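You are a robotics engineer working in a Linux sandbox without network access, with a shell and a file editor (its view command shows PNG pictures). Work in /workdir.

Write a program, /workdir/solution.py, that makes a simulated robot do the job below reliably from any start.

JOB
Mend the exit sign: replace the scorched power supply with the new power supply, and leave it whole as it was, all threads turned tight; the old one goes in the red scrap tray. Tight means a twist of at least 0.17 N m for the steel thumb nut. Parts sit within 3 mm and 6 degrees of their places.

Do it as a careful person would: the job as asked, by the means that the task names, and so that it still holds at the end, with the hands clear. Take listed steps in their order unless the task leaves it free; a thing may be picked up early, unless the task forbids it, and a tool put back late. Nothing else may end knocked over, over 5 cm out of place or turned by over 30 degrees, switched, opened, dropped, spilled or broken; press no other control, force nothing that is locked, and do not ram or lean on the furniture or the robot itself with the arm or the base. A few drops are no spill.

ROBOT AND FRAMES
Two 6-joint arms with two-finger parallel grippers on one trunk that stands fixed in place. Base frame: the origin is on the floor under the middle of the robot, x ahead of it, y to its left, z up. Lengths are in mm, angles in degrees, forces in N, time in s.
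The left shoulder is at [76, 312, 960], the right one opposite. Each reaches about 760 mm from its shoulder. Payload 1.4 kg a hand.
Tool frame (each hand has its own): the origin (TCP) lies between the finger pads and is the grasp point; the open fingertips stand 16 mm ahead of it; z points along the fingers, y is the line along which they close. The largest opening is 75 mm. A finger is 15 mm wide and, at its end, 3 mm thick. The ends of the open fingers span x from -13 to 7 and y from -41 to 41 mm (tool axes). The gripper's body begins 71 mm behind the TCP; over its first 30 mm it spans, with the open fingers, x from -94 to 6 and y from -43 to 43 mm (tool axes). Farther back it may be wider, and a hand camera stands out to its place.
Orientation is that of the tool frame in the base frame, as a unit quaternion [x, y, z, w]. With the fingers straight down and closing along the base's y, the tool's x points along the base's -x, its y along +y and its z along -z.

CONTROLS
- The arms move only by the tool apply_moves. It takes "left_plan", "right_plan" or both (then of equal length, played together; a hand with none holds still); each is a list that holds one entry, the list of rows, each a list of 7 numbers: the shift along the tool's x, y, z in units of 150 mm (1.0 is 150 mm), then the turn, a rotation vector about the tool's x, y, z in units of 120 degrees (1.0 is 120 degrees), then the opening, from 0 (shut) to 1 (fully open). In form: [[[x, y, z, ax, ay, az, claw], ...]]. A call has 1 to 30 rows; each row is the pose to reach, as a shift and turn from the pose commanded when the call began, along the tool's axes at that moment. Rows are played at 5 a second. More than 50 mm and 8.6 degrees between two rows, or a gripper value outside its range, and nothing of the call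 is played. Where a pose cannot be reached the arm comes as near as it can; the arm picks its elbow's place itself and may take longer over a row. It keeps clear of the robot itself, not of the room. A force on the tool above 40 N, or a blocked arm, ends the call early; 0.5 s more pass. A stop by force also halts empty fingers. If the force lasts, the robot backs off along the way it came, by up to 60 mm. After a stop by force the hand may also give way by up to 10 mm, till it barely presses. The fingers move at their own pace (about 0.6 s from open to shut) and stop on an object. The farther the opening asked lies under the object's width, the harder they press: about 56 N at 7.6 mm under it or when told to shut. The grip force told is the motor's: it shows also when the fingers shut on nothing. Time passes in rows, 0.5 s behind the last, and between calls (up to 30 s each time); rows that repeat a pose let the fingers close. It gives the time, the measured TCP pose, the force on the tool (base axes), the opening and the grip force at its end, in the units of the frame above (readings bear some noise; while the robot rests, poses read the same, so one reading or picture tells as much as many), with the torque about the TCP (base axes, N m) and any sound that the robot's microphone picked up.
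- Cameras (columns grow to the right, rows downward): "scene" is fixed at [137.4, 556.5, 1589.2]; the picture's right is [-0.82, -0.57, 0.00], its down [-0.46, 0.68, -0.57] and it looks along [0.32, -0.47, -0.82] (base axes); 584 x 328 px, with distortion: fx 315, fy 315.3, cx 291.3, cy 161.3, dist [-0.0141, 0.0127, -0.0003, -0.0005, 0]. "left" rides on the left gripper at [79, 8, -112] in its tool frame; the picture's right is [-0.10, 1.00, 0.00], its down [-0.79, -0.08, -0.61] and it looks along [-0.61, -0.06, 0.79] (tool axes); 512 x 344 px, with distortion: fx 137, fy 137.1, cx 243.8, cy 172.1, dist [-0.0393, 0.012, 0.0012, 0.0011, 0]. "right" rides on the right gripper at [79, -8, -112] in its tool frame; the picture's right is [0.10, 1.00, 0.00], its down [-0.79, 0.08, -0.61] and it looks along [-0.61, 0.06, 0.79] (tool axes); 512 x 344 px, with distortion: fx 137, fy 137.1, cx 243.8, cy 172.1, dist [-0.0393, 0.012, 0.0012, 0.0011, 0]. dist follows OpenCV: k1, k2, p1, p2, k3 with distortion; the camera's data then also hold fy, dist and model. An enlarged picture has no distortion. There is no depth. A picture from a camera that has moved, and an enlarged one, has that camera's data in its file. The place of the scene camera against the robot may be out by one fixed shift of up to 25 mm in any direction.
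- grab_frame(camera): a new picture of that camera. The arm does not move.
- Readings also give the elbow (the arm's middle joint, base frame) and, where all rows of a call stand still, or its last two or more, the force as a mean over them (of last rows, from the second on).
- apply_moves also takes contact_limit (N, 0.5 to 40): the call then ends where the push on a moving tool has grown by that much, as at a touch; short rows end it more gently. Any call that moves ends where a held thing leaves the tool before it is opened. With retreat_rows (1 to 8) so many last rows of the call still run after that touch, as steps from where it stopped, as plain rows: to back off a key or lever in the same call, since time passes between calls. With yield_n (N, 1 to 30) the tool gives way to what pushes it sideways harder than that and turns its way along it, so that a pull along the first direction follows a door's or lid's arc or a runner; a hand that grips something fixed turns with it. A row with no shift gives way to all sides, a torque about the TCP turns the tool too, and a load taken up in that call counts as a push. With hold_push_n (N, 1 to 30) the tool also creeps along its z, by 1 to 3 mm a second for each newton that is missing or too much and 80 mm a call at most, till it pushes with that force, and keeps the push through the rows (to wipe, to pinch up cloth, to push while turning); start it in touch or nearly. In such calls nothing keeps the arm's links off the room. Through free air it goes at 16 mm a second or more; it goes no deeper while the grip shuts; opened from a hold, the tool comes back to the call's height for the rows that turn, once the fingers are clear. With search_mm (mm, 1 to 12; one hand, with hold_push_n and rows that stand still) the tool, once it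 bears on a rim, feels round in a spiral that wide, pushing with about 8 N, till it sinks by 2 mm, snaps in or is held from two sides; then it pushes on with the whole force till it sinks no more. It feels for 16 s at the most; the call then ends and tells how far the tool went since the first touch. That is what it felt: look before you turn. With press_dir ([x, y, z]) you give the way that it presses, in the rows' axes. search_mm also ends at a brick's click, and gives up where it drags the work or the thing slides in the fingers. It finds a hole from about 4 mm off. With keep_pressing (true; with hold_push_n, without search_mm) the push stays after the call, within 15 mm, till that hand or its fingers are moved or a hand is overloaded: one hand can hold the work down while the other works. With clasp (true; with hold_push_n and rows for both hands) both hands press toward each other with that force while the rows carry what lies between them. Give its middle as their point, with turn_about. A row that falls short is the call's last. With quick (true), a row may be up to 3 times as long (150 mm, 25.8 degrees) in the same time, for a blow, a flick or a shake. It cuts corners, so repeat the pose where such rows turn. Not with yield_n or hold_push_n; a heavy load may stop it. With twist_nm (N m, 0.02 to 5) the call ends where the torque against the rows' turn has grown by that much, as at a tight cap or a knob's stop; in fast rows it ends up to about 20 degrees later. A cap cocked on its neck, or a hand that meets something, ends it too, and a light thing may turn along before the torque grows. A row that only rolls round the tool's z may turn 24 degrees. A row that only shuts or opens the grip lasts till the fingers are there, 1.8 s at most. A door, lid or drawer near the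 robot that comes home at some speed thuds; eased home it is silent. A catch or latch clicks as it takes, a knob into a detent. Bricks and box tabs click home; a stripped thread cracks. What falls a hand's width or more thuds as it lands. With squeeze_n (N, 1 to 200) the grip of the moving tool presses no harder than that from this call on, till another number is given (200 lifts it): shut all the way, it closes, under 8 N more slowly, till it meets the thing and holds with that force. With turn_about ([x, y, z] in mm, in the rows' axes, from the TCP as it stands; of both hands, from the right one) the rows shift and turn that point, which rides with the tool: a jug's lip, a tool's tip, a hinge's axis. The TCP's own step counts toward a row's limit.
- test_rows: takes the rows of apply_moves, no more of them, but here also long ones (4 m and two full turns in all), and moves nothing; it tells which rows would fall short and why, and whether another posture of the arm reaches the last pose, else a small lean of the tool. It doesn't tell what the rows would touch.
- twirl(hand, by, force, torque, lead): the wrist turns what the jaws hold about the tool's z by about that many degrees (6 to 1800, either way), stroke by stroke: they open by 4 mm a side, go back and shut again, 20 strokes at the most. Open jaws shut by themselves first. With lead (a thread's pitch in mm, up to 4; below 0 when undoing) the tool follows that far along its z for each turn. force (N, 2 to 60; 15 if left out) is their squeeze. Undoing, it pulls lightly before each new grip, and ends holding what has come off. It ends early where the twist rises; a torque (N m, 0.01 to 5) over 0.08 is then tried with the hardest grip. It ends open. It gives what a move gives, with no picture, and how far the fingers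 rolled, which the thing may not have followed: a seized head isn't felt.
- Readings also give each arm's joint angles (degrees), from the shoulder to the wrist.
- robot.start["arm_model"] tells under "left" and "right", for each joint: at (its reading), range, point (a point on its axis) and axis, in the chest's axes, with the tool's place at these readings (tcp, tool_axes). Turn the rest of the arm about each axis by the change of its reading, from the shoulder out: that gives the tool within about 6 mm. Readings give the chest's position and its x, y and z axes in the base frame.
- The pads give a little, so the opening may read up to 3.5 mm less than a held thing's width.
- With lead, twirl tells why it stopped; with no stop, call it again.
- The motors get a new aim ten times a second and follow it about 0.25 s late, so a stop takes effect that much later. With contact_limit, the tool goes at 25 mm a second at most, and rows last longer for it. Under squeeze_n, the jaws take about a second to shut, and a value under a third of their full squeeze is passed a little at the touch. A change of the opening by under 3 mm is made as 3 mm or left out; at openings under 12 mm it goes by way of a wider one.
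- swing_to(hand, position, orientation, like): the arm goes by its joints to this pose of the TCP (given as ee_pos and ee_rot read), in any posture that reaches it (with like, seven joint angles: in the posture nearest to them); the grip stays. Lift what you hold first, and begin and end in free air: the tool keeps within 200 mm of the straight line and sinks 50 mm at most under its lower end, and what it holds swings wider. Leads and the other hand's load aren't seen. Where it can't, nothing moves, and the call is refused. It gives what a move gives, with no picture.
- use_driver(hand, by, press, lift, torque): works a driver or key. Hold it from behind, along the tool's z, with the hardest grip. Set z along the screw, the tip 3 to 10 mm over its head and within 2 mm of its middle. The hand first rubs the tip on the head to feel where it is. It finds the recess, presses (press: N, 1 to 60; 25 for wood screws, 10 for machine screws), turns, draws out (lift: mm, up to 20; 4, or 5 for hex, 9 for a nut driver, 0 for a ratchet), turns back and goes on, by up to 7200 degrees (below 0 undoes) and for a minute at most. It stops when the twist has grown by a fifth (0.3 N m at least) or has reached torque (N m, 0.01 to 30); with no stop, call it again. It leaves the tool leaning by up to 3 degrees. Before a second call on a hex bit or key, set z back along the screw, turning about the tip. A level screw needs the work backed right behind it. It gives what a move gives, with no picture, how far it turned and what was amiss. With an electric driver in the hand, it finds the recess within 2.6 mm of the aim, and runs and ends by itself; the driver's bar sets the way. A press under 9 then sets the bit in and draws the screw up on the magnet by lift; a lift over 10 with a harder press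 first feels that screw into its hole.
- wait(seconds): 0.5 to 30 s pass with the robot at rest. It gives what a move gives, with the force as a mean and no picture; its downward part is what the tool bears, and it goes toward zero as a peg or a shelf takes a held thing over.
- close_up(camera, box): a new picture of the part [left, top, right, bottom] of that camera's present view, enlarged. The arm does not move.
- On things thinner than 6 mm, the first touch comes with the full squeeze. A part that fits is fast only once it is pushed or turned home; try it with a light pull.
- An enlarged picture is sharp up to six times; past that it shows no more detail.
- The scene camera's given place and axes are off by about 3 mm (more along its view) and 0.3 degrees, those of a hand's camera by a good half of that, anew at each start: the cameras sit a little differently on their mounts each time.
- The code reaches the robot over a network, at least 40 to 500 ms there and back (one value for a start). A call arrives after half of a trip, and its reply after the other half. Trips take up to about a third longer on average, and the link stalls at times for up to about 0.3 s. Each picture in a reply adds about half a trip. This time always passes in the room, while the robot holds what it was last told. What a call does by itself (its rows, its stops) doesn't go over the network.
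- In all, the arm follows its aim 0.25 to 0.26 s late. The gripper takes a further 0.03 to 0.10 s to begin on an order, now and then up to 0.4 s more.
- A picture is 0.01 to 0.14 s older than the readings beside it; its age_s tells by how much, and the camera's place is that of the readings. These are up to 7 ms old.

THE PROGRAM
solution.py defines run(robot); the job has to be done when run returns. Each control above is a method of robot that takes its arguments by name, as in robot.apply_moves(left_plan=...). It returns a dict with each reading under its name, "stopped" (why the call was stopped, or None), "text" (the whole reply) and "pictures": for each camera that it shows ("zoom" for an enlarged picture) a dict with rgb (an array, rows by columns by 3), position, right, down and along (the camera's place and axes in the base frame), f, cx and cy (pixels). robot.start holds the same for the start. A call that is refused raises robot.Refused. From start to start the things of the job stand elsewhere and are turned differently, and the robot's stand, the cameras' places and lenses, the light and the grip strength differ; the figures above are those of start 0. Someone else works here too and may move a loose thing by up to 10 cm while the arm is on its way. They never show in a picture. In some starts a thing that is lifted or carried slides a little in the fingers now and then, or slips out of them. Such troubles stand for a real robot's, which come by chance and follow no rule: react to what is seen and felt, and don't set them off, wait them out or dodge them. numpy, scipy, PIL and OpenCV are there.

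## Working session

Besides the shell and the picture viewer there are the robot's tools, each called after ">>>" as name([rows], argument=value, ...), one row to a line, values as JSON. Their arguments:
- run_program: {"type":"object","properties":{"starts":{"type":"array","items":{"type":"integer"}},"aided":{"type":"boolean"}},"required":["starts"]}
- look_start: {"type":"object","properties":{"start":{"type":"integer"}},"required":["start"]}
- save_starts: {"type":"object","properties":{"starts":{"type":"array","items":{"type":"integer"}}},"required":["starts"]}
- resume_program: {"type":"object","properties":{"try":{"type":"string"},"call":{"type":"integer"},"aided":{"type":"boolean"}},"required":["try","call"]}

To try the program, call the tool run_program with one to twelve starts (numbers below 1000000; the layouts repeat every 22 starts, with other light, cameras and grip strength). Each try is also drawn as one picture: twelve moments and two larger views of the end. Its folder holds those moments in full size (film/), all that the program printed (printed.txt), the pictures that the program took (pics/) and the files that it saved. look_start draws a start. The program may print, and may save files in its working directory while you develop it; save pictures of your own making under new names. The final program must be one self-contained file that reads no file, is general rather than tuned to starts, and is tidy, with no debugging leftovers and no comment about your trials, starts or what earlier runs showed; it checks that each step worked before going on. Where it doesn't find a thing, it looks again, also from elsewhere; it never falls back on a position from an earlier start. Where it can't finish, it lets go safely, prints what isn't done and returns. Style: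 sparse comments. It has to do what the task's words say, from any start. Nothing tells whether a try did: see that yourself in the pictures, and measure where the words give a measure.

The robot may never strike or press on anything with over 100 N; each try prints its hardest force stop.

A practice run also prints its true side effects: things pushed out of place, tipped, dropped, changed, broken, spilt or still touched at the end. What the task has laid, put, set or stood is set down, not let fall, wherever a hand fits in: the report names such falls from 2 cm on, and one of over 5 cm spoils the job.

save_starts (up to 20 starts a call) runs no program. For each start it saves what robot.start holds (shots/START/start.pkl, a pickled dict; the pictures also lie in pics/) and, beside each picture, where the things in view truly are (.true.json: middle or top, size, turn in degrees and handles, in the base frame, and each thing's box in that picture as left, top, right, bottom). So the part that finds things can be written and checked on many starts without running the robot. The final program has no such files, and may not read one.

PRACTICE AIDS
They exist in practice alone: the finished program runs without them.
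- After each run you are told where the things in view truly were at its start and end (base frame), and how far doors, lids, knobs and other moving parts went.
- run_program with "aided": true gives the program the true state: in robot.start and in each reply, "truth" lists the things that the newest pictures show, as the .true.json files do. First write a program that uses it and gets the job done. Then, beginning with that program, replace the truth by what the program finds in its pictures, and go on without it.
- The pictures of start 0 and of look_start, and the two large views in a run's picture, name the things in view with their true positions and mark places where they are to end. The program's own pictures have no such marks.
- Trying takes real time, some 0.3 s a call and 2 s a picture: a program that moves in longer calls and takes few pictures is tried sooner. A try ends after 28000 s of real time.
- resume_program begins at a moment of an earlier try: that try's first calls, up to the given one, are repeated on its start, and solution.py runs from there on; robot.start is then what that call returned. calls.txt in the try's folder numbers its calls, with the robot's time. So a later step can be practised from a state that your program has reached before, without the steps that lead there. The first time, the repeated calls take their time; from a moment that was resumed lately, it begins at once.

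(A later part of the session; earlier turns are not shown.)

```bash
cd /workdir && cat src/d_arm* src/e_bench*
```

```text
# ---------------------------------------------------------------- the arms

JOINTS = [0, 1, 3, 4, 5, 6]
# How far each joint trails its command: against its motion, and always. Its stiffness in N m per degree.
DRAG = np.array([0.2, 0.82, 0.5, 0.36, 0.3, 0.38])
DROOP = np.array([0.0, -0.15, 0.0, 0.0, 0.0, 0.0])
STIFFNESS = np.radians([70, 70, 70, 10, 10, 10])
# Spread of an arm's unknowns: joint offsets, pose of its base, sag of three joints, place of the tool.
ERROR_SPREAD = np.r_[2, 2, 3, 3.5, 3, 3, 50, 50, 30, 0.2, 0.2, 6, 0.6, 0.6, 0.6, 0.7, 0.7, 0.7]
GEAR_PLAY = np.array([0.14, 0.06, 0.08, 0.14, 0.14, 0.16])
TRUNK = Body([box(-300, 150, -420, 420, 850, 895, OTHER), box(-300, 120, -360, 360, 850, 1020, OTHER)])
# In the tool frame: where the last two axes meet, and the middles of the hand's bulky parts.
WRIST, WRIST_LINK = np.array([-44.5, 0, -166.5, 1]), 74.0
BULGES = np.array([(79, 0, -112, 1), (-70, -25, -85, 1), (-70, 25, -85, 1), (-44, 0, -170, 1)])


class Trouble(Exception):
    """A step did not work out."""


class Arm:
    """One arm. Poses are the tool's true ones in the sign's frame, unless they are called nominal."""

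    def __init__(self, robot, name):
        self.robot, self.name, self.reply = robot, name, robot.start
        self.side = -1 if name == "left" else 1
        model = robot.start["arm_model"][name]
        chest = pose(robot.start["chest position"], np.transpose(robot.start["chest axes"]))
        self.zero = np.array(model["at"])[JOINTS]
        self.limits = np.array(model["range"])[JOINTS] + (2.0, -2.0)
        self.points = apply(chest, np.array(model["point"])[JOINTS])
        self.axes = unit(np.array(model["axis"])[JOINTS] @ chest[:3, :3].T)
        self.home = as_pose(as_vector(chest @ pose(model["tcp"], np.transpose(model["tool_axes"]))))
        upper, fore = unit(np.diff(self.points[1:4], axis=0))
        self.limits[2, 0] = self.zero[2] - np.degrees(np.arccos(upper @ fore)) + 14
        self.lens = Picture(robot.start["pictures"][name])
        self.mount = inv(self.read()) @ self.lens.T
        self.opening, self.in_step, self.heard = 75.0, False, ""
        self.take(robot.start)
        self.command, self.q_command = self.read(), self.q
        self.set_base(np.eye(4))

    def set_base(self, base):
        self.base, self.correction, self.sightings = base, np.eye(4), []
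        self.errors, self.doubt = np.zeros(len(ERROR_SPREAD)), np.diag(ERROR_SPREAD ** 2)

    def read(self):
        return pose(self.reply[self.name + "_ee_pos"], Rotation.from_quat(self.reply[self.name + "_ee_rot"]).as_matrix())

    @property
    def width(self):
        return self.reply[self.name + "_width"]

    @property
    def twist(self):
        return self.reply[self.name + "_wrist_torque"][2]

    @property
    def tool(self):
        return self.forward(self.q)[0] @ self.correction

    @property
    def stand(self):
        """The robot's base frame in the sign's frame."""
        return as_pose(self.errors[6:12]) @ self.base

    def overreach(self, T):
        """How far a pose lies on the other arm's side."""
        return self.side * apply(inv(self.stand), T[..., :3, 3])[..., 1]

    def gripper(self):
        return Body(gripper_solids(round(self.width, 1)), self.tool)

    def nominal(self, q):
        """The tool's pose in the base frame as the robot reckons it, and its Jacobian."""
        R, t, axes, points = np.eye(3), np.zeros(3), [], []
        for axis, point, angle in zip(self.axes, self.points, q - self.zero):
            axes.append(R @ axis)
            points.append(R @ point + t)
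            R = R @ rot(axis * angle)
            t = points[-1] - R @ point
        T = pose(t, R) @ self.home
        return T, np.vstack([np.radians(np.cross(axes, T[:3, 3] - points)).T, np.transpose(axes)])

    def forward(self, q, errors=None):
        e = self.errors if errors is None else errors
        q = q + e[:6]
        q[1:4] += e[12:15] * self.nominal(q)[1][2, 1:4] / 8
        T, J = self.nominal(q)
        base = as_pose(e[6:12]) @ self.base
        return base @ T @ pose(e[15:18]), (base[:3, :3] @ J.reshape(2, 3, 6)).reshape(6, 6)

    def link_angles(self, T):
        """The angles of the links, elbow up, for nominal poses."""
        wrist = (T @ WRIST)[..., :3] - self.points[0]
        out = unit(wrist * (1, 1, 0))
        side, up = np.cross((0, 0, 1), out), np.array([0, 0, 1])
        along = [(T[..., :3, 2] * axis).sum(-1) for axis in (out, side, -up)]
        pitch = np.arctan2(along[0], along[2])
        across = np.cos(pitch)[..., None] * out + np.sin(pitch)[..., None] * up
        shoulder = self.points[1] - self.points[0]
        r = norm(wrist[..., :2]) - WRIST_LINK * np.sin(pitch) - norm(shoulder[:2])
        h = wrist[..., 2] + WRIST_LINK * np.cos(pitch) - shoulder[2]
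        upper, fore = norm(np.diff(self.points[1:4], axis=0))
        bend = np.arccos(np.clip((r * r + h * h - upper ** 2 - fore ** 2) / (2 * upper * fore), -1, 1))
        lean = np.arctan2(r, h) - np.arctan2(fore * np.sin(bend), upper + fore * np.cos(bend))
        roll = np.arctan2((T[..., :3, 1] * across).sum(-1), -(T[..., :3, 0] * across).sum(-1))
        return np.degrees(np.stack([np.arctan2(out[..., 1], out[..., 0]), lean, bend, -pitch - lean - bend,
                                    np.arcsin(np.clip(along[1], -1, 1)), -roll], -1)) * (self.side, 1, 1, 1, -self.side, -self.side)

    def posture(self, T):
        """Joint angles for poses, to about a degree."""
        return self.zero + self.link_angles(inv(self.stand) @ T) - self.link_angles(self.home) - self.errors[:6]

    def solve(self, T):
        q = self.posture(T)
        for _ in range(8):
            at, J = self.forward(q)
            miss = gap(at, T)
            if np.abs(miss).max() < 0.02:
                return q
            q = np.clip(q + np.linalg.solve(J.T @ J + 1e-4 * np.eye(6), J.T @ miss), *self.limits.T)
        raise Trouble(f"a pose is out of the {self.name} arm's reach")

    def strain(self, T):
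        """Grows as poses near the joints' limits or the trunk; infinite where they can't be held."""
        q = self.posture(T)
        bulges = np.swapaxes(T @ BULGES.T, -1, -2)[..., :3]
        trunk = TRUNK.distance(apply(inv(self.stand), bulges)).min(-1) - 42
        room = np.concatenate([np.minimum(q - self.limits[:, 0], self.limits[:, 1] - q), trunk[..., None] / 3], -1)
        barred = (room.min(-1) < 2.5) | (bulges[..., 2].min(-1) < 36)
        return np.where(barred, np.inf, (np.maximum(14 - room, 0) ** 2).sum(-1) / 10)

    def spread(self):
        """How far the tool may be from where it is thought to be."""
        at, J = self.forward(self.q)
        slope = np.column_stack([gap(at, self.forward(self.q, self.errors + 0.01 * d)[0]) / 0.01
                                 for d in np.eye(len(self.errors))])
        return 1.3 * np.sqrt(np.diag(slope @ self.doubt @ slope.T) + ((J * GEAR_PLAY) ** 2).sum(1))

    def learn(self, seen, covariance):
        """Refits the arm's errors to all the poses at which the tool has been seen."""
        J = self.forward(self.q)[1] * GEAR_PLAY
        whiten = inv(np.linalg.cholesky(J @ J.T + 6 * covariance + np.diag([0.05] * 3 + [0.003] * 3)))
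        self.sightings = [s for s in self.sightings if np.abs(s[0] - self.q).max() > 5][-20:] + [(self.q, seen, whiten)]

        def residuals(e):
            return np.concatenate([W @ gap(self.forward(q, e)[0], T) for q, T, W in self.sightings] + [e / ERROR_SPREAD])

        for _ in range(3 if len(self.sightings) < 4 else 1):
            r = residuals(self.errors)
            slope = np.column_stack([(residuals(self.errors + 0.01 * d) - r) / 0.01 for d in np.eye(len(self.errors))])
            self.doubt = inv(slope.T @ slope)
            self.errors = self.errors - self.doubt @ slope.T @ r

    def take(self, reply):
        self.reply = reply
        self.heard += str(reply.get("heard") or "")
        angles = np.array(reply[self.name + "_joint angles"])[JOINTS]
        at, J = self.nominal(angles)
        weight = np.r_[3.0, 3.0, 3.0, 8.0, 8.0, 8.0]
        self.q = angles + np.linalg.lstsq(np.vstack([J * weight[:, None], 12 * np.eye(6)]),
                                          np.r_[gap(at, self.read()) * weight, np.zeros(6)], rcond=None)[0]

    def swing(self, q):
        """Goes by the joints, which also makes the robot's commanded pose known."""
        T = self.nominal(q)[0]
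        try:
            self.take(self.robot.swing_to(hand=self.name, position=T[:3, 3].tolist(), like=np.insert(q, 2, 0).tolist(),
                                          orientation=Rotation.from_matrix(T[:3, :3]).as_quat().tolist()))
        except self.robot.Refused as refusal:
            raise Trouble(str(refusal))
        self.settle(q)
        self.in_step = True

    def settle(self, q):
        """Notes what the robot is commanded to after a call that should have ended at q."""
        stop = self.reply["stopped"] or next((key for key in self.reply if "out of reach" in key), None)
        self.q_command = self.q if stop else q
        self.command = self.nominal(self.q_command)[0]
        if stop:
            self.in_step = False
            raise Trouble(stop)

    def play(self, commands, opening=None, **options):
        """Sets the fingers, then sends joint commands as rows."""
        before = self.q_command
        poses = []
        if opening not in (None, self.opening):
            self.opening, poses = opening, [before]
        for q in commands:
            step = gap(self.nominal(before)[0], self.nominal(q)[0])
            count = int(np.ceil(max(norm(step[:3]) / 45, norm(step[3:]) / 8.2, 0.01)))
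            poses += [before + (q - before) * k / count for k in range(1, count + 1)]
            before = q
        while poses:
            steps = [as_vector(inv(self.command) @ self.nominal(q)[0]) for q in poses[:30]]
            rows = [[*(step[:3] / 150).tolist(), *(step[3:] / 120).tolist(), float(self.opening / 75)]
                    for step in itertools.takewhile(lambda step: norm(step[3:]) < 170, steps)]
            try:
                self.take(self.robot.apply_moves(**{self.name + "_plan": [rows]}, **options))
            except self.robot.Refused as refusal:
                raise Trouble(str(refusal))
            self.settle(poses[len(rows) - 1])
            poses = poses[len(rows):]

    def follow(self, path, **options):
        """Goes through joint angles, one row each, leading each joint by its drag and easing off at the end."""
        path = [self.q, *path]
        path[-1:] = [path[-1] + s * (path[-2] - path[-1]) for s in (0.4, 0.1, 0)]
        lead, commands = np.clip(self.q_command - self.q - DROOP, -DRAG, DRAG), []
        for before, q in zip(path, path[1:]):
            lead = np.clip(lead + 6 * (q - before), -DRAG, DRAG)
            commands.append(q + lead + DROOP)
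        self.play(commands, **options)

    def trace(self, q, poses, pace):
        """Joint angles, row by row, on straight lines from q through the poses."""
        path = []
        for A, B in zip([self.forward(q)[0], *poses], poses):
            step = gap(A, B)
            count = int(max(norm(step[:3]) / pace, norm(step[3:]) / 7.5)) + 1
            path += [self.solve(pose(A[:3, 3] + s * step[:3], rot(s * step[3:]) @ A[:3, :3]))
                     for s in np.arange(1, count + 1) / count]
        return path

    def move(self, *poses, pace=8.0, **options):
        self.follow(self.trace(self.q, [T @ inv(self.correction) for T in poses], pace), **options)

    def rise(self, height, pace=8.0):
        self.move(shift(z=height) @ self.tool, pace=pace)

    def slopes(self, point):
        """The Jacobian of a point that rides with the tool."""
        J = self.forward(self.q)[1]
        return np.vstack([J[:3] + np.radians(np.cross(J[3:].T, point - self.tool[:3, 3])).T, J[3:]])

    def tap(self, point, miss, high, low):
        """Hops by the shoulder up to one height and down to another, while the wrist makes up for a miss."""
        J, shoulder = self.slopes(point), np.eye(6)[1]
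        aim = self.q_command + np.r_[0, 0, 0, np.linalg.solve(J[[0, 1, 5], 3:], miss[[0, 1, 5]])]
        aim[1] = self.q[1] + DROOP[1]
        up = [aim + shoulder * ((high - point[2]) / J[2, 1] - DRAG[1])] * 3
        self.play(up + [aim + shoulder * ((z - point[2]) / J[2, 1] + DRAG[1]) for z in np.linspace(high, low, 5)])

    def press(self, point, force):
        """Presses down (N) at a point that something holds still."""
        give = -force * np.degrees(self.slopes(point)[2]) / 1000 / STIFFNESS
        self.play(np.linspace(self.q_command, self.q + DROOP + give + DRAG * np.clip(3 * give, -1, 1), 5)[1:])

    def grip(self, opening, **options):
        self.play([], opening, **options)

    def picture(self, points=None):
        """An undistorted picture from the hand's camera that frames those of the points that are in view."""
        size = self.lens.size
        self.lens.T = self.tool @ self.mount
        uv, zoom = np.array([(0, 0), size]), 1.0
        if points is not None and self.lens.shows(points, 0).any():
            points = points[self.lens.shows(points, 0)]
            uv, zoom = self.lens.project(points), np.clip(self.lens.pixel_size(points).mean() / 0.35, 2, 6)
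        half = size / 2 * np.clip((np.ptp(uv, axis=0) / size).max() + 0.06, 1 / zoom, 0.95)
        centre = np.clip((uv.min(0) + uv.max(0)) / 2, half, size - half)
        frame = [int(round(v)) for v in (*(centre - half), *(centre + half))]
        picture = Picture(self.robot.close_up(camera=self.name, box=frame)["pictures"]["zoom"])
        picture.T = self.lens.T
        return picture


# ---------------------------------------------------------------- the bench and what lies on it

CELL = 3.0
FLOOR = np.stack(np.meshgrid(np.arange(-540, 541, CELL), np.arange(-330, 241, CELL), 0.0, indexing="ij"), -1)[:, :, 0]
BOARD_POINTS = Body(BOARD[:1]).cloud(20)
WALL = [box(-5000, 5000, -5000, 5000, 900, 910, WHITE, traced=False)]
Guess = collections.namedtuple("Guess", "merit share lie T")
Guess = collections.namedtuple("Guess", "merit share lie T id", defaults=[0])  #DEV


def cells(points):
    index = np.round((points[..., :2] - FLOOR[0, 0, :2]) / CELL).astype(int)
    return tuple(np.clip(index[..., k], 0, FLOOR.shape[k] - 1) for k in (0, 1))


def relief(bodies, below=np.inf):
    """A height map of the bodies, or of their solids that reach below a height."""
    heights = np.zeros(FLOOR.shape[:2], np.float32)
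    solids = [apply(body.T, solid.corners) for body in bodies for solid in body.solids]
    for corners in sorted(solids, key=lambda corners: corners[:, 2].max()):
        if corners[:, 2].min() < below:
            outline = cv2.convexHull(np.column_stack(cells(corners)[::-1]).astype(np.int32))
            cv2.fillConvexPoly(heights, outline, float(corners[:, 2].max()))
    return heights


def widen(heights, by):
    size = 2 * int(round(by / CELL)) + 1
    return cv2.dilate(heights, cv2.getStructuringElement(cv2.MORPH_ELLIPSE, (size, size)))


def depth_into(mask):
    return CELL * cv2.distanceTransform(mask.astype(np.uint8), cv2.DIST_L2, 5)


def guess_heights(mask):
    """Unknown things count as the taller the wider they are, and broad ones behind the sign as rising to the back."""
    depth = depth_into(mask)
    broad = mask & (widen(depth, 24) > 12) & (FLOOR[..., 1] > 66) & (np.abs(FLOOR[..., 0]) < 345)
    behind = CELL * np.cumsum(np.maximum.accumulate(broad, axis=1), axis=1, dtype=np.float32)
    return np.clip(5 * (np.maximum(depth, widen(behind, 9)) - CELL), 0, 300)


def blobs(mask, least=6):
    """The pixels of each connected patch, the largest first."""
    _, labels, stats, _ = cv2.connectedComponentsWithStats(mask.astype(np.uint8))
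    return [np.argwhere(labels == k)[:, ::-1] for k in 1 + np.argsort(-stats[1:, 4])[:30] if stats[k, 4] >= least]


def rectangle(points):
    """Middle, sides (the longer first) and yaw of the smallest level rectangle round the points."""
    middle, sides, yaw = cv2.minAreaRect(points[:, :2].astype(np.float32))
    return np.r_[middle, points[0, 2]], np.sort(sides)[::-1], yaw + 90 * (sides[0] < sides[1])


class Bench:
    """Keeps track of the sign, the loose parts and the free room, by the hands' cameras."""

    def __init__(self, robot):
        self.arms = [Arm(robot, "left"), Arm(robot, "right")]
        ends = {"left": shift(-STUD_X, 0, DECK), "right": shift(STUD_X, 0, DECK) @ turn(z=180)}
        self.nuts = [Part(f"{side} thumb nut", NUT, end @ shift(z=CLAMP_HEIGHT), STEEL, 11.0, (0,), STUD_TOP, 0.4)
                     for side, end in ends.items()]
        self.clamps = [Part(f"{side} end clamp", CLAMP, end, BLACK, 30.0, (0, 6), STUD_TOP, 1.0) for side, end in ends.items()]
        self.hood = Part("hood", HOOD, shift(z=DECK), GREEN, 24.0, (10, 30, 50), RIB_TOP, 2.0)
        self.old = Part("scorched supply", SCORCHED, shift(z=POCKET), BROWN, 16.5, (0, 10, 20), DECK)
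        self.new = Part("new supply", SUPPLY, shift(z=POCKET), BLUE, 16.5, (0, 10, 20), DECK, 1.5)
        self.tray = Part("scrap tray", TRAY, np.eye(4), RED)
        self.parts = [self.hood, *self.clamps, *self.nuts, self.old, self.tray, self.new]
        self.tray.found = self.new.found = False
        self.bare, self.taken = np.zeros((2,) + FLOOR.shape[:2], bool)
        self.clutter = np.zeros(FLOOR.shape[:2], np.float32)

    def resting(self, but=()):
        return [part for part in self.parts if part.found and not part.arm and part not in but]

    def held(self, arm):
        return [part for part in self.parts if part.arm is arm]

    def hands(self):
        return [body for arm in self.arms for body in (arm.gripper(), *self.held(arm))]

    def around(self, part):
        return [Body(BENCH), Body(BOARD)] + [body for body in self.resting() + self.hands() if body is not part]

    def heights(self, but=()):
        return np.maximum(relief([Body(BOARD)] + self.resting(but)), self.clutter)

    def other(self, arm):
        return self.arms[arm is self.arms[0]]

    def calibrate(self, arm):
        """Finds how the camera sits on the hand from the outline of the open fingers."""
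        picture = arm.picture(apply(arm.tool, [(0, 0, -5)]))
        fit = Fit([picture], [arm.gripper()], arm.tool, (2, 2, 2, 0.15, 0.15, 0.15), 5, [Body(WALL, picture.T)])
        if fit.share > 0.5:
            arm.mount = inv(fit.D @ arm.tool) @ picture.T
        snap(fit, "fingers")  #DEV

    def find_sign(self, arm):
        """Looks for the green hood, and from the sign's edges finds where the arm stands."""
        arm.set_base(np.eye(4))
        wide = arm.picture()
        eye = wide.T[:3, 3]
        tint = wide.features - np.median(wide.features, (0, 1))
        green = cv2.morphologyEx(np.uint8((tint[..., 1] < -0.4) & (tint[..., 2] < 0.25)), cv2.MORPH_CLOSE, np.ones((3, 3)))
        sign = [Body(BOARD), self.hood, *self.clamps, *self.nuts]
        for pixels in blobs(green, 25)[:4]:
            middle, sides, yaw = rectangle(wide.on_level(pixels, eye[2] - 250))
            way = (middle - eye) * 235 / sides[0]
            yaw = -90 + wrap(yaw + 90, 180)
            guesses = [pose(eye + scale * way) @ turn(z=yaw) @ shift(z=-50) for scale in (1, 0.94, 1.06, 0.88, 1.12, 1.2)]
            if not 120 < -way[2] < 600:
                continue
            picture = arm.picture(apply(guesses[0], BOARD_POINTS * 1.15 + (0, 0, 40)))
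            for guess in guesses:
                fit = Fit([picture], [body.moved(guess) for body in sign], guess, (30, 30, 30, 3, 3, 10), 30,
                          [arm.gripper()], [Body(BENCH, guess)])
                snap(fit, "find")  #DEV
                if fit.share > 0.7 and fit.count > 80:
                    seen = inv(fit.D @ guess) @ arm.tool
                    arm.set_base(level(pose(seen[:3, 3], seen[:3, :3] @ arm.tool[:3, :3].T)) @ pose(-arm.tool[:3, 3]))
                    arm.learn(seen, np.diag([4, 4, 4, 0.1, 0.1, 0.1]))
                    return self.look(arm) is not None
        return False

    def look(self, arm, *points):
        """A picture of the sign and the points. It is sure if the sign in it has told where the hand truly is."""
        arm.correction = np.eye(4)
        picture = arm.picture(np.vstack([BOARD_POINTS, *points]))
        own = [arm.gripper(), *self.held(arm)]
        marks = [Body(BOARD)] + [part for part in (self.hood, self.old) if part.is_home()]
        rest = [Body(BENCH)] + self.resting(marks) + [self.other(arm).gripper(), *self.held(self.other(arm))]
        spread = arm.spread()
        within = 2 * norm(spread[:3]) + norm(spread[3:]) * norm(arm.tool[:3, 3]) / 40
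        fit = best_fit([picture], marks, pose(arm.tool[:3, 3]), [(spread * k, within * k) for k in (1, 3)], own, rest)
        picture.sure = fit.share > 0.62 and fit.count > 25
        snap(fit, "look", arm.name, spread, gap(arm.tool, inv(fit.D) @ arm.tool))  #DEV
        if picture.sure:
            seen = inv(fit.D) @ arm.tool
            arm.learn(seen, fit.covariance)
            arm.correction = inv(arm.tool) @ seen
            picture.T = seen @ arm.mount
        return picture

    def measure(self, part, pictures, *ranges):
        """Corrects a part's pose by its edges; False where the pictures don't show it there."""
        fit = best_fit(pictures, [part], part.arm.tool @ shift(z=10) if part.arm else part.T, ranges, self.around(part))
        snap(fit, part.name, gap(part.T, fit.D @ part.T))  #DEV
        if fit.share < (0.38 if part.shape is NUT and not part.arm else 0.52) or fit.count < 10:
            return False
        part.T = fit.D @ part.T
        return True

    def tint(self, picture):
        """The picture's colours, with its brightness and colour cast taken out."""
        eye, spots = picture.T[:3, 3], FLOOR[30:-30:3, 52:-66:3].reshape(-1, 3)
        spots = spots[picture.shows(spots) & np.isinf(cast(self.around(None)[1:], eye, unit(spots - eye))[0])]
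        if not len(spots):
            raise Trouble("the bench is not in view")
        return picture.features + LOOK[TABLE] - np.median(sample(picture.features, picture.project(spots)), 0)

    def patches(self, part, picture):
        """Unexplained patches of a part's colour: how unlike the part each is, and its pose on what lies under it."""
        size, eye = np.sort(np.ptp(part.points[:, :2], axis=0))[::-1], picture.T[:3, 3]
        rays = picture.rays(np.indices(picture.size).T)
        depth, surface = (a.reshape(rays.shape[:2]) for a in cast(self.around(part), eye, rays.reshape(-1, 3)))
        tint = self.tint(picture)
        own, known = (norm((tint - LOOK[material]) / SPREAD[material]) for material in (part.material, surface // 2))
        alike = norm((LOOK - LOOK[part.material]) / (SPREAD + SPREAD[part.material])) < 0.9
        match = (own < np.minimum(known, 2.8)) & (cv2.dilate(np.uint8(alike[surface // 2]), np.ones((3, 3))) == 0)
        match = cv2.morphologyEx(np.uint8(match), cv2.MORPH_CLOSE, np.ones((3, 3)))
        for pixels in blobs(cv2.morphologyEx(match, cv2.MORPH_OPEN, np.ones((2, 2)))):
            under = np.median((eye[2] + depth * rays[..., 2])[pixels[:, 1], pixels[:, 0]])
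            middle, sides, yaw = rectangle(picture.on_level(pixels, under + part.height * 0.6))
            if abs(middle[0]) < 560 and under < STUD_TOP:
                odd = norm(np.log(sides / (size + part.height / 2))) + norm(middle - [part.T[:3, 3], eye]).sum() / 800
                yield odd, shift(*middle[:2], under) @ turn(z=yaw)

    def identify(self, part, place, arms):
        """The best guess of how and where a part lies near a place."""
        around, frame = self.around(part), apply(place, part.points * 1.6)
        pictures, guesses = [arms[0].picture(frame)], []

        def consider(lie, T, spread=(15, 15, 1, 0.3, 0.3, 20)):
            fits = [Fit([picture], [Body(laid(part.shape, lie), T)], T, spread, spread[0] + 4, around) for picture in pictures]
            share, count, sought = np.transpose([(fit.share, fit.count, fit.sought) for fit in fits])
            T = fits[0].D @ T
            doubt = 0.03 * (lie != UPRIGHT) + 0.08 * (tilt_of(T) > 1)
            merit = np.average(share, weights=sought) + 0.15 * np.log1p(count.sum()) - doubt
            guesses.append(Guess(merit, share[0] * (count[0] > 12), lie, T))
            guesses[-1] = guesses[-1]._replace(id=fits[0].id)  #DEV

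        def best(count):
            kinds = {}
            for guess in sorted(guesses, key=lambda guess: -guess.merit):
                kinds.setdefault((guess.lie, round(yaw_of(guess.T) / 20)), guess)
            return list(kinds.values())[:count]

        for lie in [UPRIGHT] + LIES.get(part.material, []):
            ends = Body(laid(part.shape, lie)).corners()[:, 0]
            for yaw in range(0, 30 if part.shape is NUT and lie[1] % 180 == 0 else 360, 30):
                consider(lie, place @ turn(z=yaw) @ shift(-(ends.min() + ends.max()) / 2))
            if lie == UPRIGHT and best(1)[0].share > 0.87:
                return best(1)[0]
        # The place may be that of one end only, and the part may lean on something.
        for guess, by in itertools.product(best(4), (-0.4, -0.2, 0.2, 0.4)):
            consider(guess.lie, guess.T @ shift(by * part.length))
        for guess, yaw in itertools.product(best(4), (90, 180, 270)):
            consider(guess.lie, guess.T @ turn(z=yaw))
        for guess, tilt in itertools.product(best(4), ((0, 0), (20, 0), (-20, 0), (0, 20), (0, -20))):
            consider(guess.lie, guess.T @ shift(z=part.height / 2 + 4) @ turn(*tilt) @ shift(z=-part.height / 2), (8, 8, 4, 10, 10, 15))
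        pictures += [arm.picture(frame) for arm in arms[1:]]
        finalists, guesses = best(8), []
        for guess in finalists:
            consider(guess.lie, guess.T, (2, 2, 1, 0.1, 0.1, 2))
        dbg("rivals", [(round(float(g.merit), 2), g.lie, round(yaw_of(g.T))) for g in best(3)])  #DEV
        return best(1)[0]

    def find(self, part, views):
        """Looks for a part from close up: at the likeliest patches, and where it was last."""
        patches = sorted(((*patch, arm) for arm, wide in views for patch in self.patches(part, wide)), key=lambda patch: patch[0])
        leads = [(arm, place) for _, place, arm in patches[:6]]
        leads[2:2] = [(arm, part.home if part.over_home(part.T) else level(part.T)) for arm, _ in views]
        for arm, place in leads:
            guess = self.identify(part, place, [arm] + [other for other, _ in views if other is not arm])
            dbg("find", part.name, [(round(float(guess.share), 2), guess.lie, guess.id, as_vector(guess.T).round())], tru(part))  #DEV
            if guess.share > 0.66:
                part.lay(guess.lie)
                part.T, part.found = guess.T, True
                if part.solids is SUPPLY:
                    self.read_label(arm.picture(apply(part.T, part.points)))
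                return
        raise Trouble(f"the {part.name} is not to be seen")

    def read_label(self, picture):
        """Turns the supply's frame so that its label reads along x (the upper line is the longer); True if it had to."""
        x, y = np.meshgrid(np.r_[-22.5:-16.5:0.5, 17:23:0.5], np.arange(1.5, 6.5, 0.5))
        ends = np.c_[x.ravel(), y.ravel(), np.full(x.size, SUPPLY_HEIGHT)]
        lines, eye = np.array([apply(self.new.T @ turn(z=yaw), ends) for yaw in (0, 180)]), picture.T[:3, 3]
        seen = np.all([picture.shows(line) & np.isinf(cast(self.hands(), eye, unit(line - eye))[0]) for line in lines], 0)
        upper, lower = sample(picture.features, picture.project(lines))[:, seen, 0].sum(1) / x.size
        dbg("label", upper, lower)  #DEV
        if upper > lower + 0.02:
            self.new.T = self.new.T @ turn(z=180)
        return upper > lower + 0.02

    def chart(self, pictures):
        """Updates the map of the bench: where it is bare, and where other things stand."""
        bare, taken = np.zeros((2,) + FLOOR.shape[:2], bool)
        for picture in pictures:
            eye = picture.T[:3, 3]
            depth = cast(self.around(None)[1:], eye, unit(FLOOR - eye).reshape(-1, 3))[0]
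            in_view = picture.shows(FLOOR) & np.isinf(depth).reshape(FLOOR.shape[:2])
            plain = norm((sample(self.tint(picture), picture.project(FLOOR)) - LOOK[TABLE]) / SPREAD[TABLE]) < 2.6
            bare |= in_view & plain
            taken |= (depth_into(in_view) > 10) & ~plain
        self.taken = (self.taken | taken) & ~bare
        self.bare = cv2.medianBlur(np.uint8((self.bare | bare) & ~self.taken), 3) > 0
        behind_front = np.cumsum(depth_into(self.bare) > 15, axis=1) > 0
        known = widen(relief(self.resting()), 6) > 0
        self.clutter = guess_heights(self.taken & ~self.bare & ~known & behind_front)
```

```bash
cd /workdir && cat src/f_plan*
```

```text
# ---------------------------------------------------------------- planning

PITCHES = (5, 12, 20, 25, 30, 35, 40)
RIGHTING_PITCHES = (-30, -26, 5, 20, 30, 38, 42)
LEANS = (0, -7, 7, -14, 14, -21, 21, -28, 28)
REGRASP_COST = 8.0
STROKE_STEP = 7


def headroom(points, heights):
    return (points[..., 2] - heights[cells(points)]).min(-1)


class Planner(Bench):
    """Chooses hands, grips, places on the bench and ways between them."""

    def __init__(self, robot):
        super().__init__(robot)
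        self.reserved = []

    def spots(self, part):
        """Free places on the bench for a part, and what speaks against each."""
        kept = [body for owner, body in self.reserved if owner is not part]
        free = (self.bare | (widen(relief([part], below=5), 9) > 0)) & (np.maximum(self.heights([part]), relief(kept, below=55)) == 0)
        room = depth_into(free)
        middles = FLOOR[::4, ::4][room[::4, ::4] > part.width / 2 + 6]
        places, costs = [], []
        for yaw in range(0, 360, 30 if part.round else 15):
            clear = room[cells(middles[:, None] + apply(turn(z=yaw), part.points[part.points[:, 2] > part.height - 2]))].min(1)
            places += [pose(middle) @ turn(z=yaw) for middle in middles[clear > 7]]
            costs += list((np.maximum(26 - clear, 0) ** 2 / 60 + norm(middles - part.home[:3, 3]) / 60)[clear > 7])
        return np.reshape(places, (-1, 4, 4)), np.array(costs)

    def spots_in_tray(self, part):
        walls = widen(relief([self.tray]), 9)
        places = [level(self.tray.T) @ shift(x, y, TRAY_FLOOR) @ turn(z=yaw)
                  for x in (-24, -12, 0, 12, 24) for y in (-40, -20, 0, 20, 40) for yaw in range(0, 360, 15)]
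        places = np.array([T for T in places if headroom(apply(T, part.points), walls) > -3])
        return places, norm(places[:, :2, 3] - self.tray.T[:2, 3]) / 15

    def spots_to_right(self, part):
        """Poses just over the bench in which a tipped part is turned back so far that it settles on its next face."""
        places, costs = self.spots(part)
        back = turn(*-np.clip(part.lie[:2], (-60, -68), (60, 68))) @ shift(z=-part.height / 2)
        return places @ shift(z=(10 if part.lie[0] else 3) - apply(back, part.points)[:, 2].min()) @ back, 2 * costs

    def crowding(self, part, but=()):
        """A function that tells how near a hand at a pose, open for the part, comes to other things."""
        heights = self.heights([part, *but])
        near, far = widen(heights, (part.opening - part.width) / 8), widen(heights, 9)
        points = gripper_points(part.opening)
        margin = np.clip(-points[:, 2:] / 5, 0, 10) * (0, 0, 1)

        def cost(tool):
            at = apply(tool, points)
            return np.inf if headroom(at - margin / 3, near) < 0 else 3.0 * (headroom(at - margin, far) < 0)
        return cost

    def plan(self, part, goals, but=()):
        """The cheapest way to one of the goals, as legs (arm, grasp, place), with a rest on the bench if need be."""
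        for slack in (22, 8):
            part.opening = min(round(part.width) + slack, 75)
            cost, legs = self.cheapest(part, *goals, np.zeros((0, 4, 4)), np.zeros(0), but)
            if cost > REGRASP_COST + 2:
                cost, legs = self.cheapest(part, *goals, *self.spots(part), but)
            if legs:
                dbg("plan", part.name, cost, slack, [(a.name, g[:3, 3].round(), round(180 - tilt_of(g)), p[:2, 3].round(), round(yaw_of(p)), round(bearing(-(p @ g)[:, 1]))) for a, g, p in legs])  #DEV
                return legs
        raise Trouble(f"there is no way to move the {part.name}")

    def cheapest(self, part, goals, goal_costs, spots, spot_costs, but):
        def effort(arm, tools):
            to_sign = -tools[:, :2, 3] / np.maximum(norm(tools[:, :2, 3]), 100)[:, None]
            strain = arm.strain(tools) + arm.strain(shift(z=max(part.rim - part.home[2, 3], 30) + 12) @ tools)
            averted = norm(to_sign) + (to_sign * unit(tools[:, :2, 0])).sum(1)
            return strain / 2 + 2 * averted + np.maximum(arm.overreach(tools) - 80, 0) / 40

        places = np.concatenate([[part.T], goals, spots])
        holds, table = [], []
        yaws, pitches = range(0, 360, 30) if part.round else (-90, 90), RIGHTING_PITCHES if part.tipped else PITCHES
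        for arm, yaw, pitch, (k, along) in itertools.product(self.arms, yaws, pitches, enumerate(part.grip_places)):
            # A far part may be picked with the hand leaning sideways, but is not seated from such a grip.
            grasps = np.array([turn(z=yaw) @ hand((0, -along, part.grip_height), 0, pitch, lean) for lean in LEANS])
            lean = np.argmin(effort(arm, part.T @ grasps) + np.abs(LEANS) * (3 if part.is_home() else 1.5))
            holds.append((arm, grasps[lean]))
            table.append(effort(arm, places @ grasps[lean]) + (pitch - 20) ** 2 / 150 + k / 2 + abs(LEANS[lean]))
            if lean and any(part.over_home(goal) for goal in goals[:1]):
                table[-1][1:1 + len(goals)] = np.inf
        checked, crowding = set(), self.crowding(part, but)
        if part.arm:
            holds.append((part.arm, inv(part.place)))
            table.append(effort(part.arm, places @ inv(part.place)))
        table = np.array(table)
        if part.arm:
            table[:-1, 0], table[-1, 0] = np.inf, 0
            checked.add((len(holds) - 1, 0))
        while True:
            leave, arrive = table[:, 0], table[:, 1:1 + len(goals)] + goal_costs
            finish = arrive.min(1, initial=np.inf)
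            first, second = (table[:, 1 + len(goals):] + end[:, None] for end in (leave, finish))
            direct, relay = leave + finish, first.min(0) + second.min(0) + spot_costs + REGRASP_COST
            cost, last, legs = relay.min(initial=direct.min()), direct.argmin(), []
            if np.isinf(cost):
                return cost, legs
            if cost < direct.min():
                spot = relay.argmin()
                last, legs = second[:, spot].argmin(), [(first[:, spot].argmin(), 1 + len(goals) + spot)]
            legs.append((last, 1 + arrive[last].argmin()))
            unchecked = {(legs[0][0], 0), (last, legs[0][1]), *legs} - checked
            if not unchecked:
                return cost, [(*holds[hold], places[place]) for hold, place in legs]
            for hold, place in unchecked:
                table[hold, place] += crowding(places[place] @ holds[hold][1])
            checked |= unchecked

    def reserve(self, part, legs):
        """Keeps the room free that these legs will need."""
        start = part.T
        for _, grasp, place in legs:
            bodies = [Body(part.solids, place)] + [Body(gripper_solids(part.opening), T @ grasp) for T in (start, place)]
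            self.reserved += [(part, body) for body in bodies]
            start = place

    def stroke(self, nut):
        """The arm, the pitch and the yaws of the hand that give the longest easy stroke on a nut."""
        crowding, yaws = self.crowding(nut), np.arange(-140, 141, STROKE_STEP)
        point, best = apply(nut.home, (0, 0, nut.grip_height)), (np.inf,)
        for arm, pitch in itertools.product(self.arms, PITCHES):
            tools = np.array([hand(point, yaw, pitch) for yaw in yaws])
            costs = np.maximum(arm.strain(tools), arm.strain(shift(z=20) @ tools)) + [crowding(tool) for tool in tools]
            costs += (pitch - 20) ** 2 / 300 + np.abs(yaws - 45 * np.sign(point[0])) / 100 - 8
            for a, b in itertools.combinations(range(len(yaws) + 1), 2):
                if 5 < b - a <= 22 and costs[a:b].sum() < best[0]:
                    best = costs[a:b].sum(), arm, pitch, yaws[a:b]
        if np.isinf(best[0]):
            raise Trouble("no hand can turn the thumb nut")
        dbg("stroke", best[0], best[1].name, best[2], best[3][[0, -1]])  #DEV
        return best[1:]

    def route(self, arm, goal):
        """Joint angles up, across and down to a pose: as low as clears everything, and round by the front if need be."""
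        ends, maps = [arm.forward(arm.q)[0], goal], [widen(self.heights(), margin) for margin in (12, 3)]
        points = np.vstack([gripper_points(round(max(arm.width, arm.opening)))] + [apply(part.place, part.points) for part in self.held(arm)])
        _, front, low = np.minimum(*ends)[:3, 3]
        # Each way: its cost, how far back and how high it runs, how far it rises over its ends, and if it passes close.
        ways = [(rise + cost + 200 * close, front + aside, low + rise, lift, close)
                for rise in range(0, 300, 8) for close in (0, 1) for cost, aside, lift in (
                    (0, np.inf, 300), (60, 0, 300), (80, -50, 300), (100, -100, 300), (110, -50, 24), (120, -100, 24))]
        for _, y, z, lift, close in sorted(ways):
            over = [shift(z=np.clip(z - T[2, 3], 0, lift)) @ T for T in ends]
            stops = [over[0], *[shift(0, y - T[1, 3], max(z - T[2, 3], 0)) @ T for T in ends if T[1, 3] > y], over[1]]
            if any(headroom(apply(T, points), maps[close]) <= 9 for T in stops):
                continue
            with contextlib.suppress(Trouble):
                across = [arm.q if z <= ends[0][2, 3] else arm.solve(stops[0])]
                for A, B in zip(stops, stops[1:]):
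                    count = 2 * int(norm(gap(A, B) * (1, 1, 1, 3, 3, 3)) / 22) + 3
                    across += list(np.linspace(across[-1], arm.solve(B), count)[1:])
                if all(headroom(apply(arm.forward(q)[0], points), maps[close]) > 9 for q in across):
                    dbg("route", y, z, lift, close)  #DEV
                    return arm.trace(arm.q, over[:1], 12) + across[::2] + arm.trace(across[-1], [goal], 12)
        raise Trouble(f"the {arm.name} hand's way is blocked")
```

```bash
cd /workdir && cat src/g_job*
```

```text
# ---------------------------------------------------------------- the job

RETRIES = 7
SQUEEZE, HOOD_SQUEEZE = 40, 30
# The twist reading (N m) that leaves a nut well over 0.17 N m, the wrist's friction allowed for.
TIGHT = 0.34


class Job(Planner):
    def lookout(self, arm, target, place=(320, 290, 1020)):
        """Joint angles from which a hand, out of the other's way, looks at a point."""
        place = np.array(place) * (1, -arm.side, 1)
        way = apply(inv(arm.stand), target) - place
        nearer = max(norm(way[:2]) - 450, 0)
        pitch = np.clip(bearing((80 - way[2], 110 + norm(way[:2]) - nearer)) - 18, 15, 38)
        return arm.solve(arm.stand @ hand(place + nearer * unit(way * (1, 1, 0)), np.clip(bearing(way), -60, 60) - 90, pitch))

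    def withdraw(self, arm, *others_goal):
        """Takes a hand to its lookout, which is the farther out the farther the other hand comes over."""
        other = self.other(arm)
        over = max(other.overreach(T) for T in (other.tool, *others_goal))
        q = self.lookout(arm, (170 * arm.side, -20, 0))
        q[0] -= 0 if over < 110 else 24 if over < 190 else 40
        if np.abs(q - arm.q).max() > 4:
            self.travel(arm, arm.forward(q)[0])

    def withdraw_all(self, arms):
        for arm in sorted(arms, key=lambda arm: -arm.overreach(arm.tool)):
            self.withdraw(arm)
        for arm in arms:
            self.look(arm)

    def approach(self, arm, goal):
        self.withdraw(self.other(arm), goal)
        self.travel(arm, goal)

    def travel(self, arm, goal):
        if not arm.in_step:
            with contextlib.suppress(Trouble):
                arm.swing(arm.q)
        arm.correction = np.eye(4)
        arm.follow(self.route(arm, goal))
        if np.abs(arm.q_command - arm.q).max() > 3.5:
            arm.in_step = False
            raise Trouble(f"the {arm.name} hand has not got to its place")

    def get_bearings(self):
        for arm in self.arms:
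            arm.set_base(np.eye(4))
            arm.swing(self.lookout(arm, (550, 0, 750)))
        for arm in self.arms:
            self.calibrate(arm)
            for y in (-300, 300, 0, None):
                if self.find_sign(arm):
                    break
                if y is None:
                    raise Trouble(f"the {arm.name} hand's camera does not show the sign")
                arm.swing(self.lookout(arm, (600, y, 750), (350, 220, 1000)))
        self.survey()
        self.make_room()

    def survey(self):
        """Looks over the whole bench from both sides, and for whatever is missing."""
        free = [arm for arm in self.arms if not self.held(arm)]
        self.withdraw_all(free)
        views = [(arm, arm.picture(FLOOR[20:-20:20, 20::20].reshape(-1, 3))) for arm in free]
        for part in self.parts:
            if not part.found:
                self.find(part, views)
        self.chart([picture for _, picture in views])
        dump_chart(self, "survey")  #DEV

    def recover(self):
        """Takes stock after a step has failed: frees the hands that carry nothing and looks round."""
        for arm in self.arms:
            arm.take(arm.robot.wait(seconds=0.5))
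            arm.in_step = False
            for part in self.held(arm):
                if not part.fits(arm.width):
                    part.give_to(None)
                    part.found = False
            if not self.held(arm) and arm.opening == 0:
                arm.grip(min(arm.width + 12, 75))
        self.survey()

    def attempt(self, step, *arguments):
        for tries_left in range(RETRIES, -1, -1):
            try:
                if tries_left < RETRIES and self.bare.any():
                    self.recover()
                return step(*arguments)
            except Trouble as trouble:
                dbg("TROUBLE", trouble)  #DEV
                if not tries_left:
                    raise

    def make_room(self):
        self.reserved = []
        for part, goals in ((self.new, self.home_of), (self.hood, self.spots), (self.old, self.spots_in_tray)):
            self.reserve(part, self.plan(part, goals(part), but=[*self.nuts, *self.clamps, self.hood, self.old]))

    def home_of(self, part):
        yaws = range(0, 360, 15) if part.solids is NUT else [0]
        return np.array([part.home @ turn(z=yaw) for yaw in yaws]), np.zeros(len(yaws))

    def spot(self, arm, part, within):
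        """Looks at a part at rest from a hand that is near it."""
        picture = self.look(arm, apply(part.T, part.points * 1.2))
        lean = 0.3 + tilt_of(part.T) // 4
        spread = (within, within, lean + (0.2 if picture.sure else 1.7), lean, lean, 0.1 if part.round else 5)
        if part.over_home(part.T) and picture.sure:
            spread = (1, 1, 3, 1, 1, 3)
            if part.solids is NUT:
                part.T, spread = shift(z=part.lift) @ part.home, (0.5, 0.6, 5, 0.3, 0.3, 0.1)
            elif part.lift < 4 and norm(gap(part.home, part.T)[3:]) < 8:
                part.T, spread = part.home, (0.6, 0.6, 2, 1, 1, 3)
        ranges = (spread, within), (3 * np.array(spread), within + 8)
        if not (self.measure(part, [picture], *ranges)
                or self.measure(part, [arm.picture(apply(part.T, part.points * 1.3))], *ranges)):
            part.found = False
            raise Trouble(f"the {part.name} is not where it was")
        if part.solids is SUPPLY and self.read_label(picture):
            raise Trouble(f"the {part.name} lies the other way round")

    def reach(self, arm, part, grasp):
        """Brings the open fingers round a part."""
        arm.opening = part.opening
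        top = max(part.rim - part.T[2, 3], 0) if part.over_home(part.T) else 0
        hover = shift(z=max(top, part.height) - part.grip_height + 26)
        self.approach(arm, hover @ part.T @ grasp)
        self.spot(arm, part, 12)
        arm.move(hover @ part.T @ grasp, part.T @ grasp)
        lead = np.zeros(3)
        for tries in range(8):
            self.spot(arm, part, 4)
            miss = gap(arm.tool, part.T @ grasp)[:3]
            dbg("reach", part.name, miss)  #DEV
            if norm(miss[:2]) < 3 and abs(miss[2]) < 2.5:
                return
            lead += np.clip(miss, -3, 3) * 0.4 * (tries > 0)
            arm.move(pose(lead) @ part.T @ grasp)
        raise Trouble(f"the fingers do not get round the {part.name}")

    def check_hold(self, arm, part):
        if not part.fits(arm.width):
            raise Trouble(f"the {part.name} is not between the fingers")

    def take(self, arm, part, grasp):
        """Notes the part as held, squared up between the pads, and lifts it clear."""
        part.give_to(arm)
        part.place = as_pose(as_vector(part.place @ grasp) * (1, 1, 1, 0, 1, 0)) @ inv(grasp)
        part.place[1, 3] -= apply(part.place, (0, 0, part.grip_height))[1]
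        free = max(part.rim * part.over_home(part.T), part.T[2, 3])
        # The soft arm pulls the harder the higher it aims.
        for beyond in (14, 28, 44, 62, 75):
            arm.rise(free + beyond - part.T[2, 3], pace=5)
            self.check_hold(arm, part)
            if part.T[2, 3] > free + 6:
                return
        part.give_to(None)
        raise Trouble(f"the {part.name} does not come loose")

    def inspect(self, part):
        """Finds where a held part sits between the fingers; False where it is not to be seen."""
        self.check_hold(part.arm, part)
        picture = self.look(part.arm, apply(part.T, part.points * 1.2))
        return self.measure(part, [picture], ((2, 0.5, 3, 0.7, 2.5, 0.7), 5), ((6, 1.5, 9, 3, 12, 3), 15))

    def let_go(self, arm, part):
        part.give_to(None)
        top = max(part.T[2, 3] + part.height, part.rim * part.over_home(part.T))
        arm.move(shift(z=top + 32 - arm.tool[2, 3]) @ arm.tool, opening=part.opening)

    def set_down(self, part, place):
        arm = part.arm
        # The place stays barred if setting down there fails.
        self.reserved.append((None, Body(part.solids, place)))
        self.approach(arm, shift(z=38) @ place @ inv(part.place))
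        self.inspect(part)
        if place[2, 3] > 1:
            before = self.tray.T
            self.spot(arm, self.tray, 12)
            place = level(self.tray.T) @ inv(level(before)) @ place
        arm.move(*[shift(z=z) @ place @ inv(part.place) for z in (30, 8, 4, 2, 0, -2, -4)])
        show(arm, f"down {gap(place, part.T)}")  #DEV
        self.check_hold(arm, part)
        if part.T[2, 3] > place[2, 3] + 6:
            arm.rise(20)
            raise Trouble(f"the place for the {part.name} is not free")
        self.reserved.pop()
        T = level(part.T)
        self.let_go(arm, part)
        part.T = shift(z=place[2, 3] - T[2, 3]) @ T
        self.spot(arm, part, 6)

    def turn_over(self, part, place):
        """Lets a tipped part settle from a pose on its edge, and looks how it lies then."""
        arm = part.arm
        self.approach(arm, shift(z=30) @ place @ inv(part.place))
        self.look(arm)
        arm.move(*[shift(z=z) @ place @ inv(part.place) for z in (20, 0, -4)], pace=5)
        part.give_to(None)
        part.found = False
        arm.move(arm.tool @ shift(z=-35), shift(z=40) @ arm.tool @ shift(z=-45), opening=part.opening)
        self.survey()

    def feel_in(self, part, place):
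        """Taps a part on its seat till it sinks, searching ever wider along the camera's line of sight."""
        arm = part.arm
        for tap in range(20):
            point, miss = part.T[:3, 3], gap(part.T, place)
            arc = arm.slopes(point)[:3, 1]
            if tap and part.solids is NUT:
                # The nut rests on the stud, and that height tells best how far it is from the camera.
                arc = apply(part.T, (0, 0, part.height)) - (arm.tool @ arm.mount)[:3, 3]
            miss[:2] += (point[2] - part.rim) * arc[:2] / arc[2] + part.play * tap / 6 * np.sin(0.9 * tap) * unit(arm.tool[:2, 0])
            arm.tap(point, 0.7 * miss, max(part.rim, point[2] * (tap > 0)) + 2 + 2 * part.play, part.rim - 10)
            self.inspect(part)
            sunk = part.rim - part.T[2, 3]
            if sunk > min(0.5 * (part.rim - place[2, 3]), 4.5) + 1.5 * (part is self.hood):
                dbg("sunk", sunk, gap(part.T, place))  #DEV
                return
            dbg("tap", sunk, gap(part.T, place), tru(part))  #DEV
        raise Trouble(f"the {part.name} does not go into its seat")

    def seat(self, part, place):
        arm = part.arm
        arm.heard = ""
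        self.approach(arm, shift(z=part.rim + 12 - place[2, 3]) @ place @ inv(part.place))
        if not self.inspect(part):
            raise Trouble(f"the {part.name} is not to be seen in the hand")
        arm.move(shift(z=part.rim + 5 - place[2, 3]) @ place @ inv(part.place))
        self.feel_in(part, place)
        for _ in range(5):
            arm.move(shift(z=(THREAD if part.solids is NUT else 0) - 3) @ place @ inv(part.place), pace=4)
            show(arm, f"down {gap(place, part.T)}")  #DEV
            if part.solids is not CLAMP or part.lift < 4:
                break
            # It binds on the stud: ease it and line it up again.
            arm.move(shift(z=part.lift + 6) @ place @ inv(part.place), pace=3)
            self.inspect(part)
        if part is self.new:
            for push in (10, 18, 26, 32):
                arm.press(part.T[:3, 3], push)
                show(arm, f"push {push} {gap(place, part.T)}")  #DEV
                if "snap" in arm.heard:
                    break
            arm.press(part.T[:3, 3], 0)
        self.let_go(arm, part)
        part.loose = part is self.new and "snap" not in arm.heard
        self.spot(arm, part, 4)
        dbg("seated", gap(part.home, part.T), tru(part))  #DEV

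    def carry(self, part, goals):
        for arm, grasp, place in self.plan(part, goals(part)):
            if not part.arm:
                self.reach(arm, part, grasp)
                arm.grip(0, squeeze_n=HOOD_SQUEEZE if part is self.hood else SQUEEZE)
                self.check_hold(arm, part)
                self.take(arm, part, grasp)
            if part.over_home(place):
                self.seat(part, place)
            elif tilt_of(place) > 30:
                self.turn_over(part, place)
            else:
                self.set_down(part, place)
        self.reserved = [entry for entry in self.reserved if entry[0] is not part]

    def strokes(self, nut, way):
        """Turns a nut up (way 1) or down (way -1), in short pieces where it may get tight. Gives the arm after each."""
        arm, pitch, yaws = self.stroke(nut)
        yaws = yaws[::way]

        def tools(yaws, press=0):
            return [hand(apply(nut.T, (0, 0, nut.grip_height - press)), yaw, pitch) for yaw in yaws]

        outer = np.abs(yaws - 90 * np.sign(nut.home[0, 3])).argmin()
        self.reach(arm, nut, inv(nut.T) @ tools(yaws)[outer])
        arm.move(*tools(yaws[outer::-1]))
        for _ in range(int(4000 / np.ptp(yaws))):
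            rest = yaws[1:]
            while len(rest):
                count = len(rest) if way > 0 or nut.lift > 1.6 else 4 if arm.twist < 0.14 else 1
                piece, rest = rest[:count], rest[count:]
                arm.move(*tools(piece, 1.5 * (way < 0)), opening=0, squeeze_n=SQUEEZE)
                self.check_hold(arm, nut)
                nut.T = shift(z=np.clip(nut.lift + way * len(piece) * STROKE_STEP / 360, 0, THREAD)) @ nut.home
                dbg("stroke", arm.width, arm.twist, nut.lift, gap(tools(piece)[-1], arm.tool), tru(nut))  #DEV
                yield arm
            arm.move(*tools(yaws[::-1]), opening=nut.width + 12)
        raise Trouble(f"the {nut.name} turns without end")

    def unscrew(self, nut):
        for arm in self.strokes(nut, 1):
            if nut.lift > THREAD - 0.5:
                before = arm.tool
                arm.rise(9)
                if arm.tool[2, 3] - before[2, 3] > 5.5:
                    grasp = inv(nut.T) @ before
                    nut.T = arm.tool @ inv(grasp)
                    return self.take(arm, nut, grasp)
                arm.move(before)

    def screw_down(self, nut):
        arm = next(arm for arm in self.strokes(nut, -1) if arm.twist >= TIGHT)
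        dbg("tight", arm.twist, arm.q_command - arm.q)  #DEV
        arm.press(nut.T[:3, 3], 0)
        self.let_go(arm, nut)
        if nut.lift > 1:
            self.spot(arm, nut, 6)
        dbg("screwed", gap(nut.home, nut.T), tru(nut))  #DEV
        if nut.lift > 2:
            raise Trouble(f"the {nut.name} is stuck above its seat")

    def take_off(self, part):
        if part.solids is NUT and part.is_home():
            self.unscrew(part)
        if part.arm or Body(BOARD[:1]).distance(apply(part.T, part.points) * (1, 1, 0) + (0, 0, 5)).min() < 3:
            self.carry(part, self.spots)

    def scrap(self, part):
        def in_tray():
            return not part.arm and (np.abs(apply(inv(self.tray.T) @ part.T, part.points)) < (75, 58, 32)).all()

        if not in_tray():
            self.carry(part, self.spots_in_tray)
        if not in_tray():
            raise Trouble(f"the {part.name} does not lie in the tray")

    def put_in(self, part):
        if part.arm:
            self.carry(part, self.spots)
        for _ in range(2):
            if part.tipped:
                self.carry(part, self.spots_to_right)
        if not part.is_home() and not part.tipped:
            self.carry(part, self.home_of)
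        if not part.is_home():
            raise Trouble(f"the {part.name} does not sit in its place")

    def finish(self):
        self.withdraw_all(self.arms)
        for part in (self.hood, *self.clamps, *self.nuts):
            part.T = part.home
            pictures = [arm.picture(apply(part.T, part.points * 1.3)) for arm in self.arms]
            if not (self.measure(part, pictures, ((1, 1, 1, 1, 1, 3), 4)) and part.is_home()):
                raise Trouble(f"the {part.name} does not sit in its place")
            dbg("final", part.name, gap(part.home, part.T))  #DEV

    def steps(self):
        return [("find the sign, the new supply and the tray", self.get_bearings),
                *[(f"take off the {part.name}", self.take_off, part) for part in (*self.nuts, *self.clamps[::-1], self.hood)],
                ("put the scorched supply in the tray", self.scrap, self.old),
                *[(f"put in the {part.name}", self.put_in, part) for part in (self.new, self.hood, *self.clamps)],
                *[(f"{verb} the {nut.name}", step, nut) for nut in self.nuts[::-1]
                  for verb, step in (("put on", self.put_in), ("tighten", self.screw_down))],
                ("clear the hands and check the sign", self.finish)]

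    def give_up(self):
        """Sets down what the hands hold, opens them and takes them out of the way."""
        for arm in self.arms:
            for part in self.held(arm):
                with contextlib.suppress(Trouble):
                    self.carry(part, self.spots)
                with contextlib.suppress(Trouble):
                    if part.arm:
                        arm.rise(-headroom(apply(part.T, part.points), self.heights()), pace=4)
                part.give_to(None)
            with contextlib.suppress(Trouble):
                arm.grip(min(arm.width + 15, 75))
                self.withdraw(arm)


def run(robot):
    job = Job(robot)
    steps = job.steps()
    for done, (_, *step) in enumerate(steps):
        try:
            job.attempt(*step)
        except Trouble as trouble:
            job.give_up()
            print(f"Stopped: {trouble}. Not done: " + "; ".join(name for name, *_ in steps[done:]) + ".")
            return
    print("The exit sign is mended.")
```

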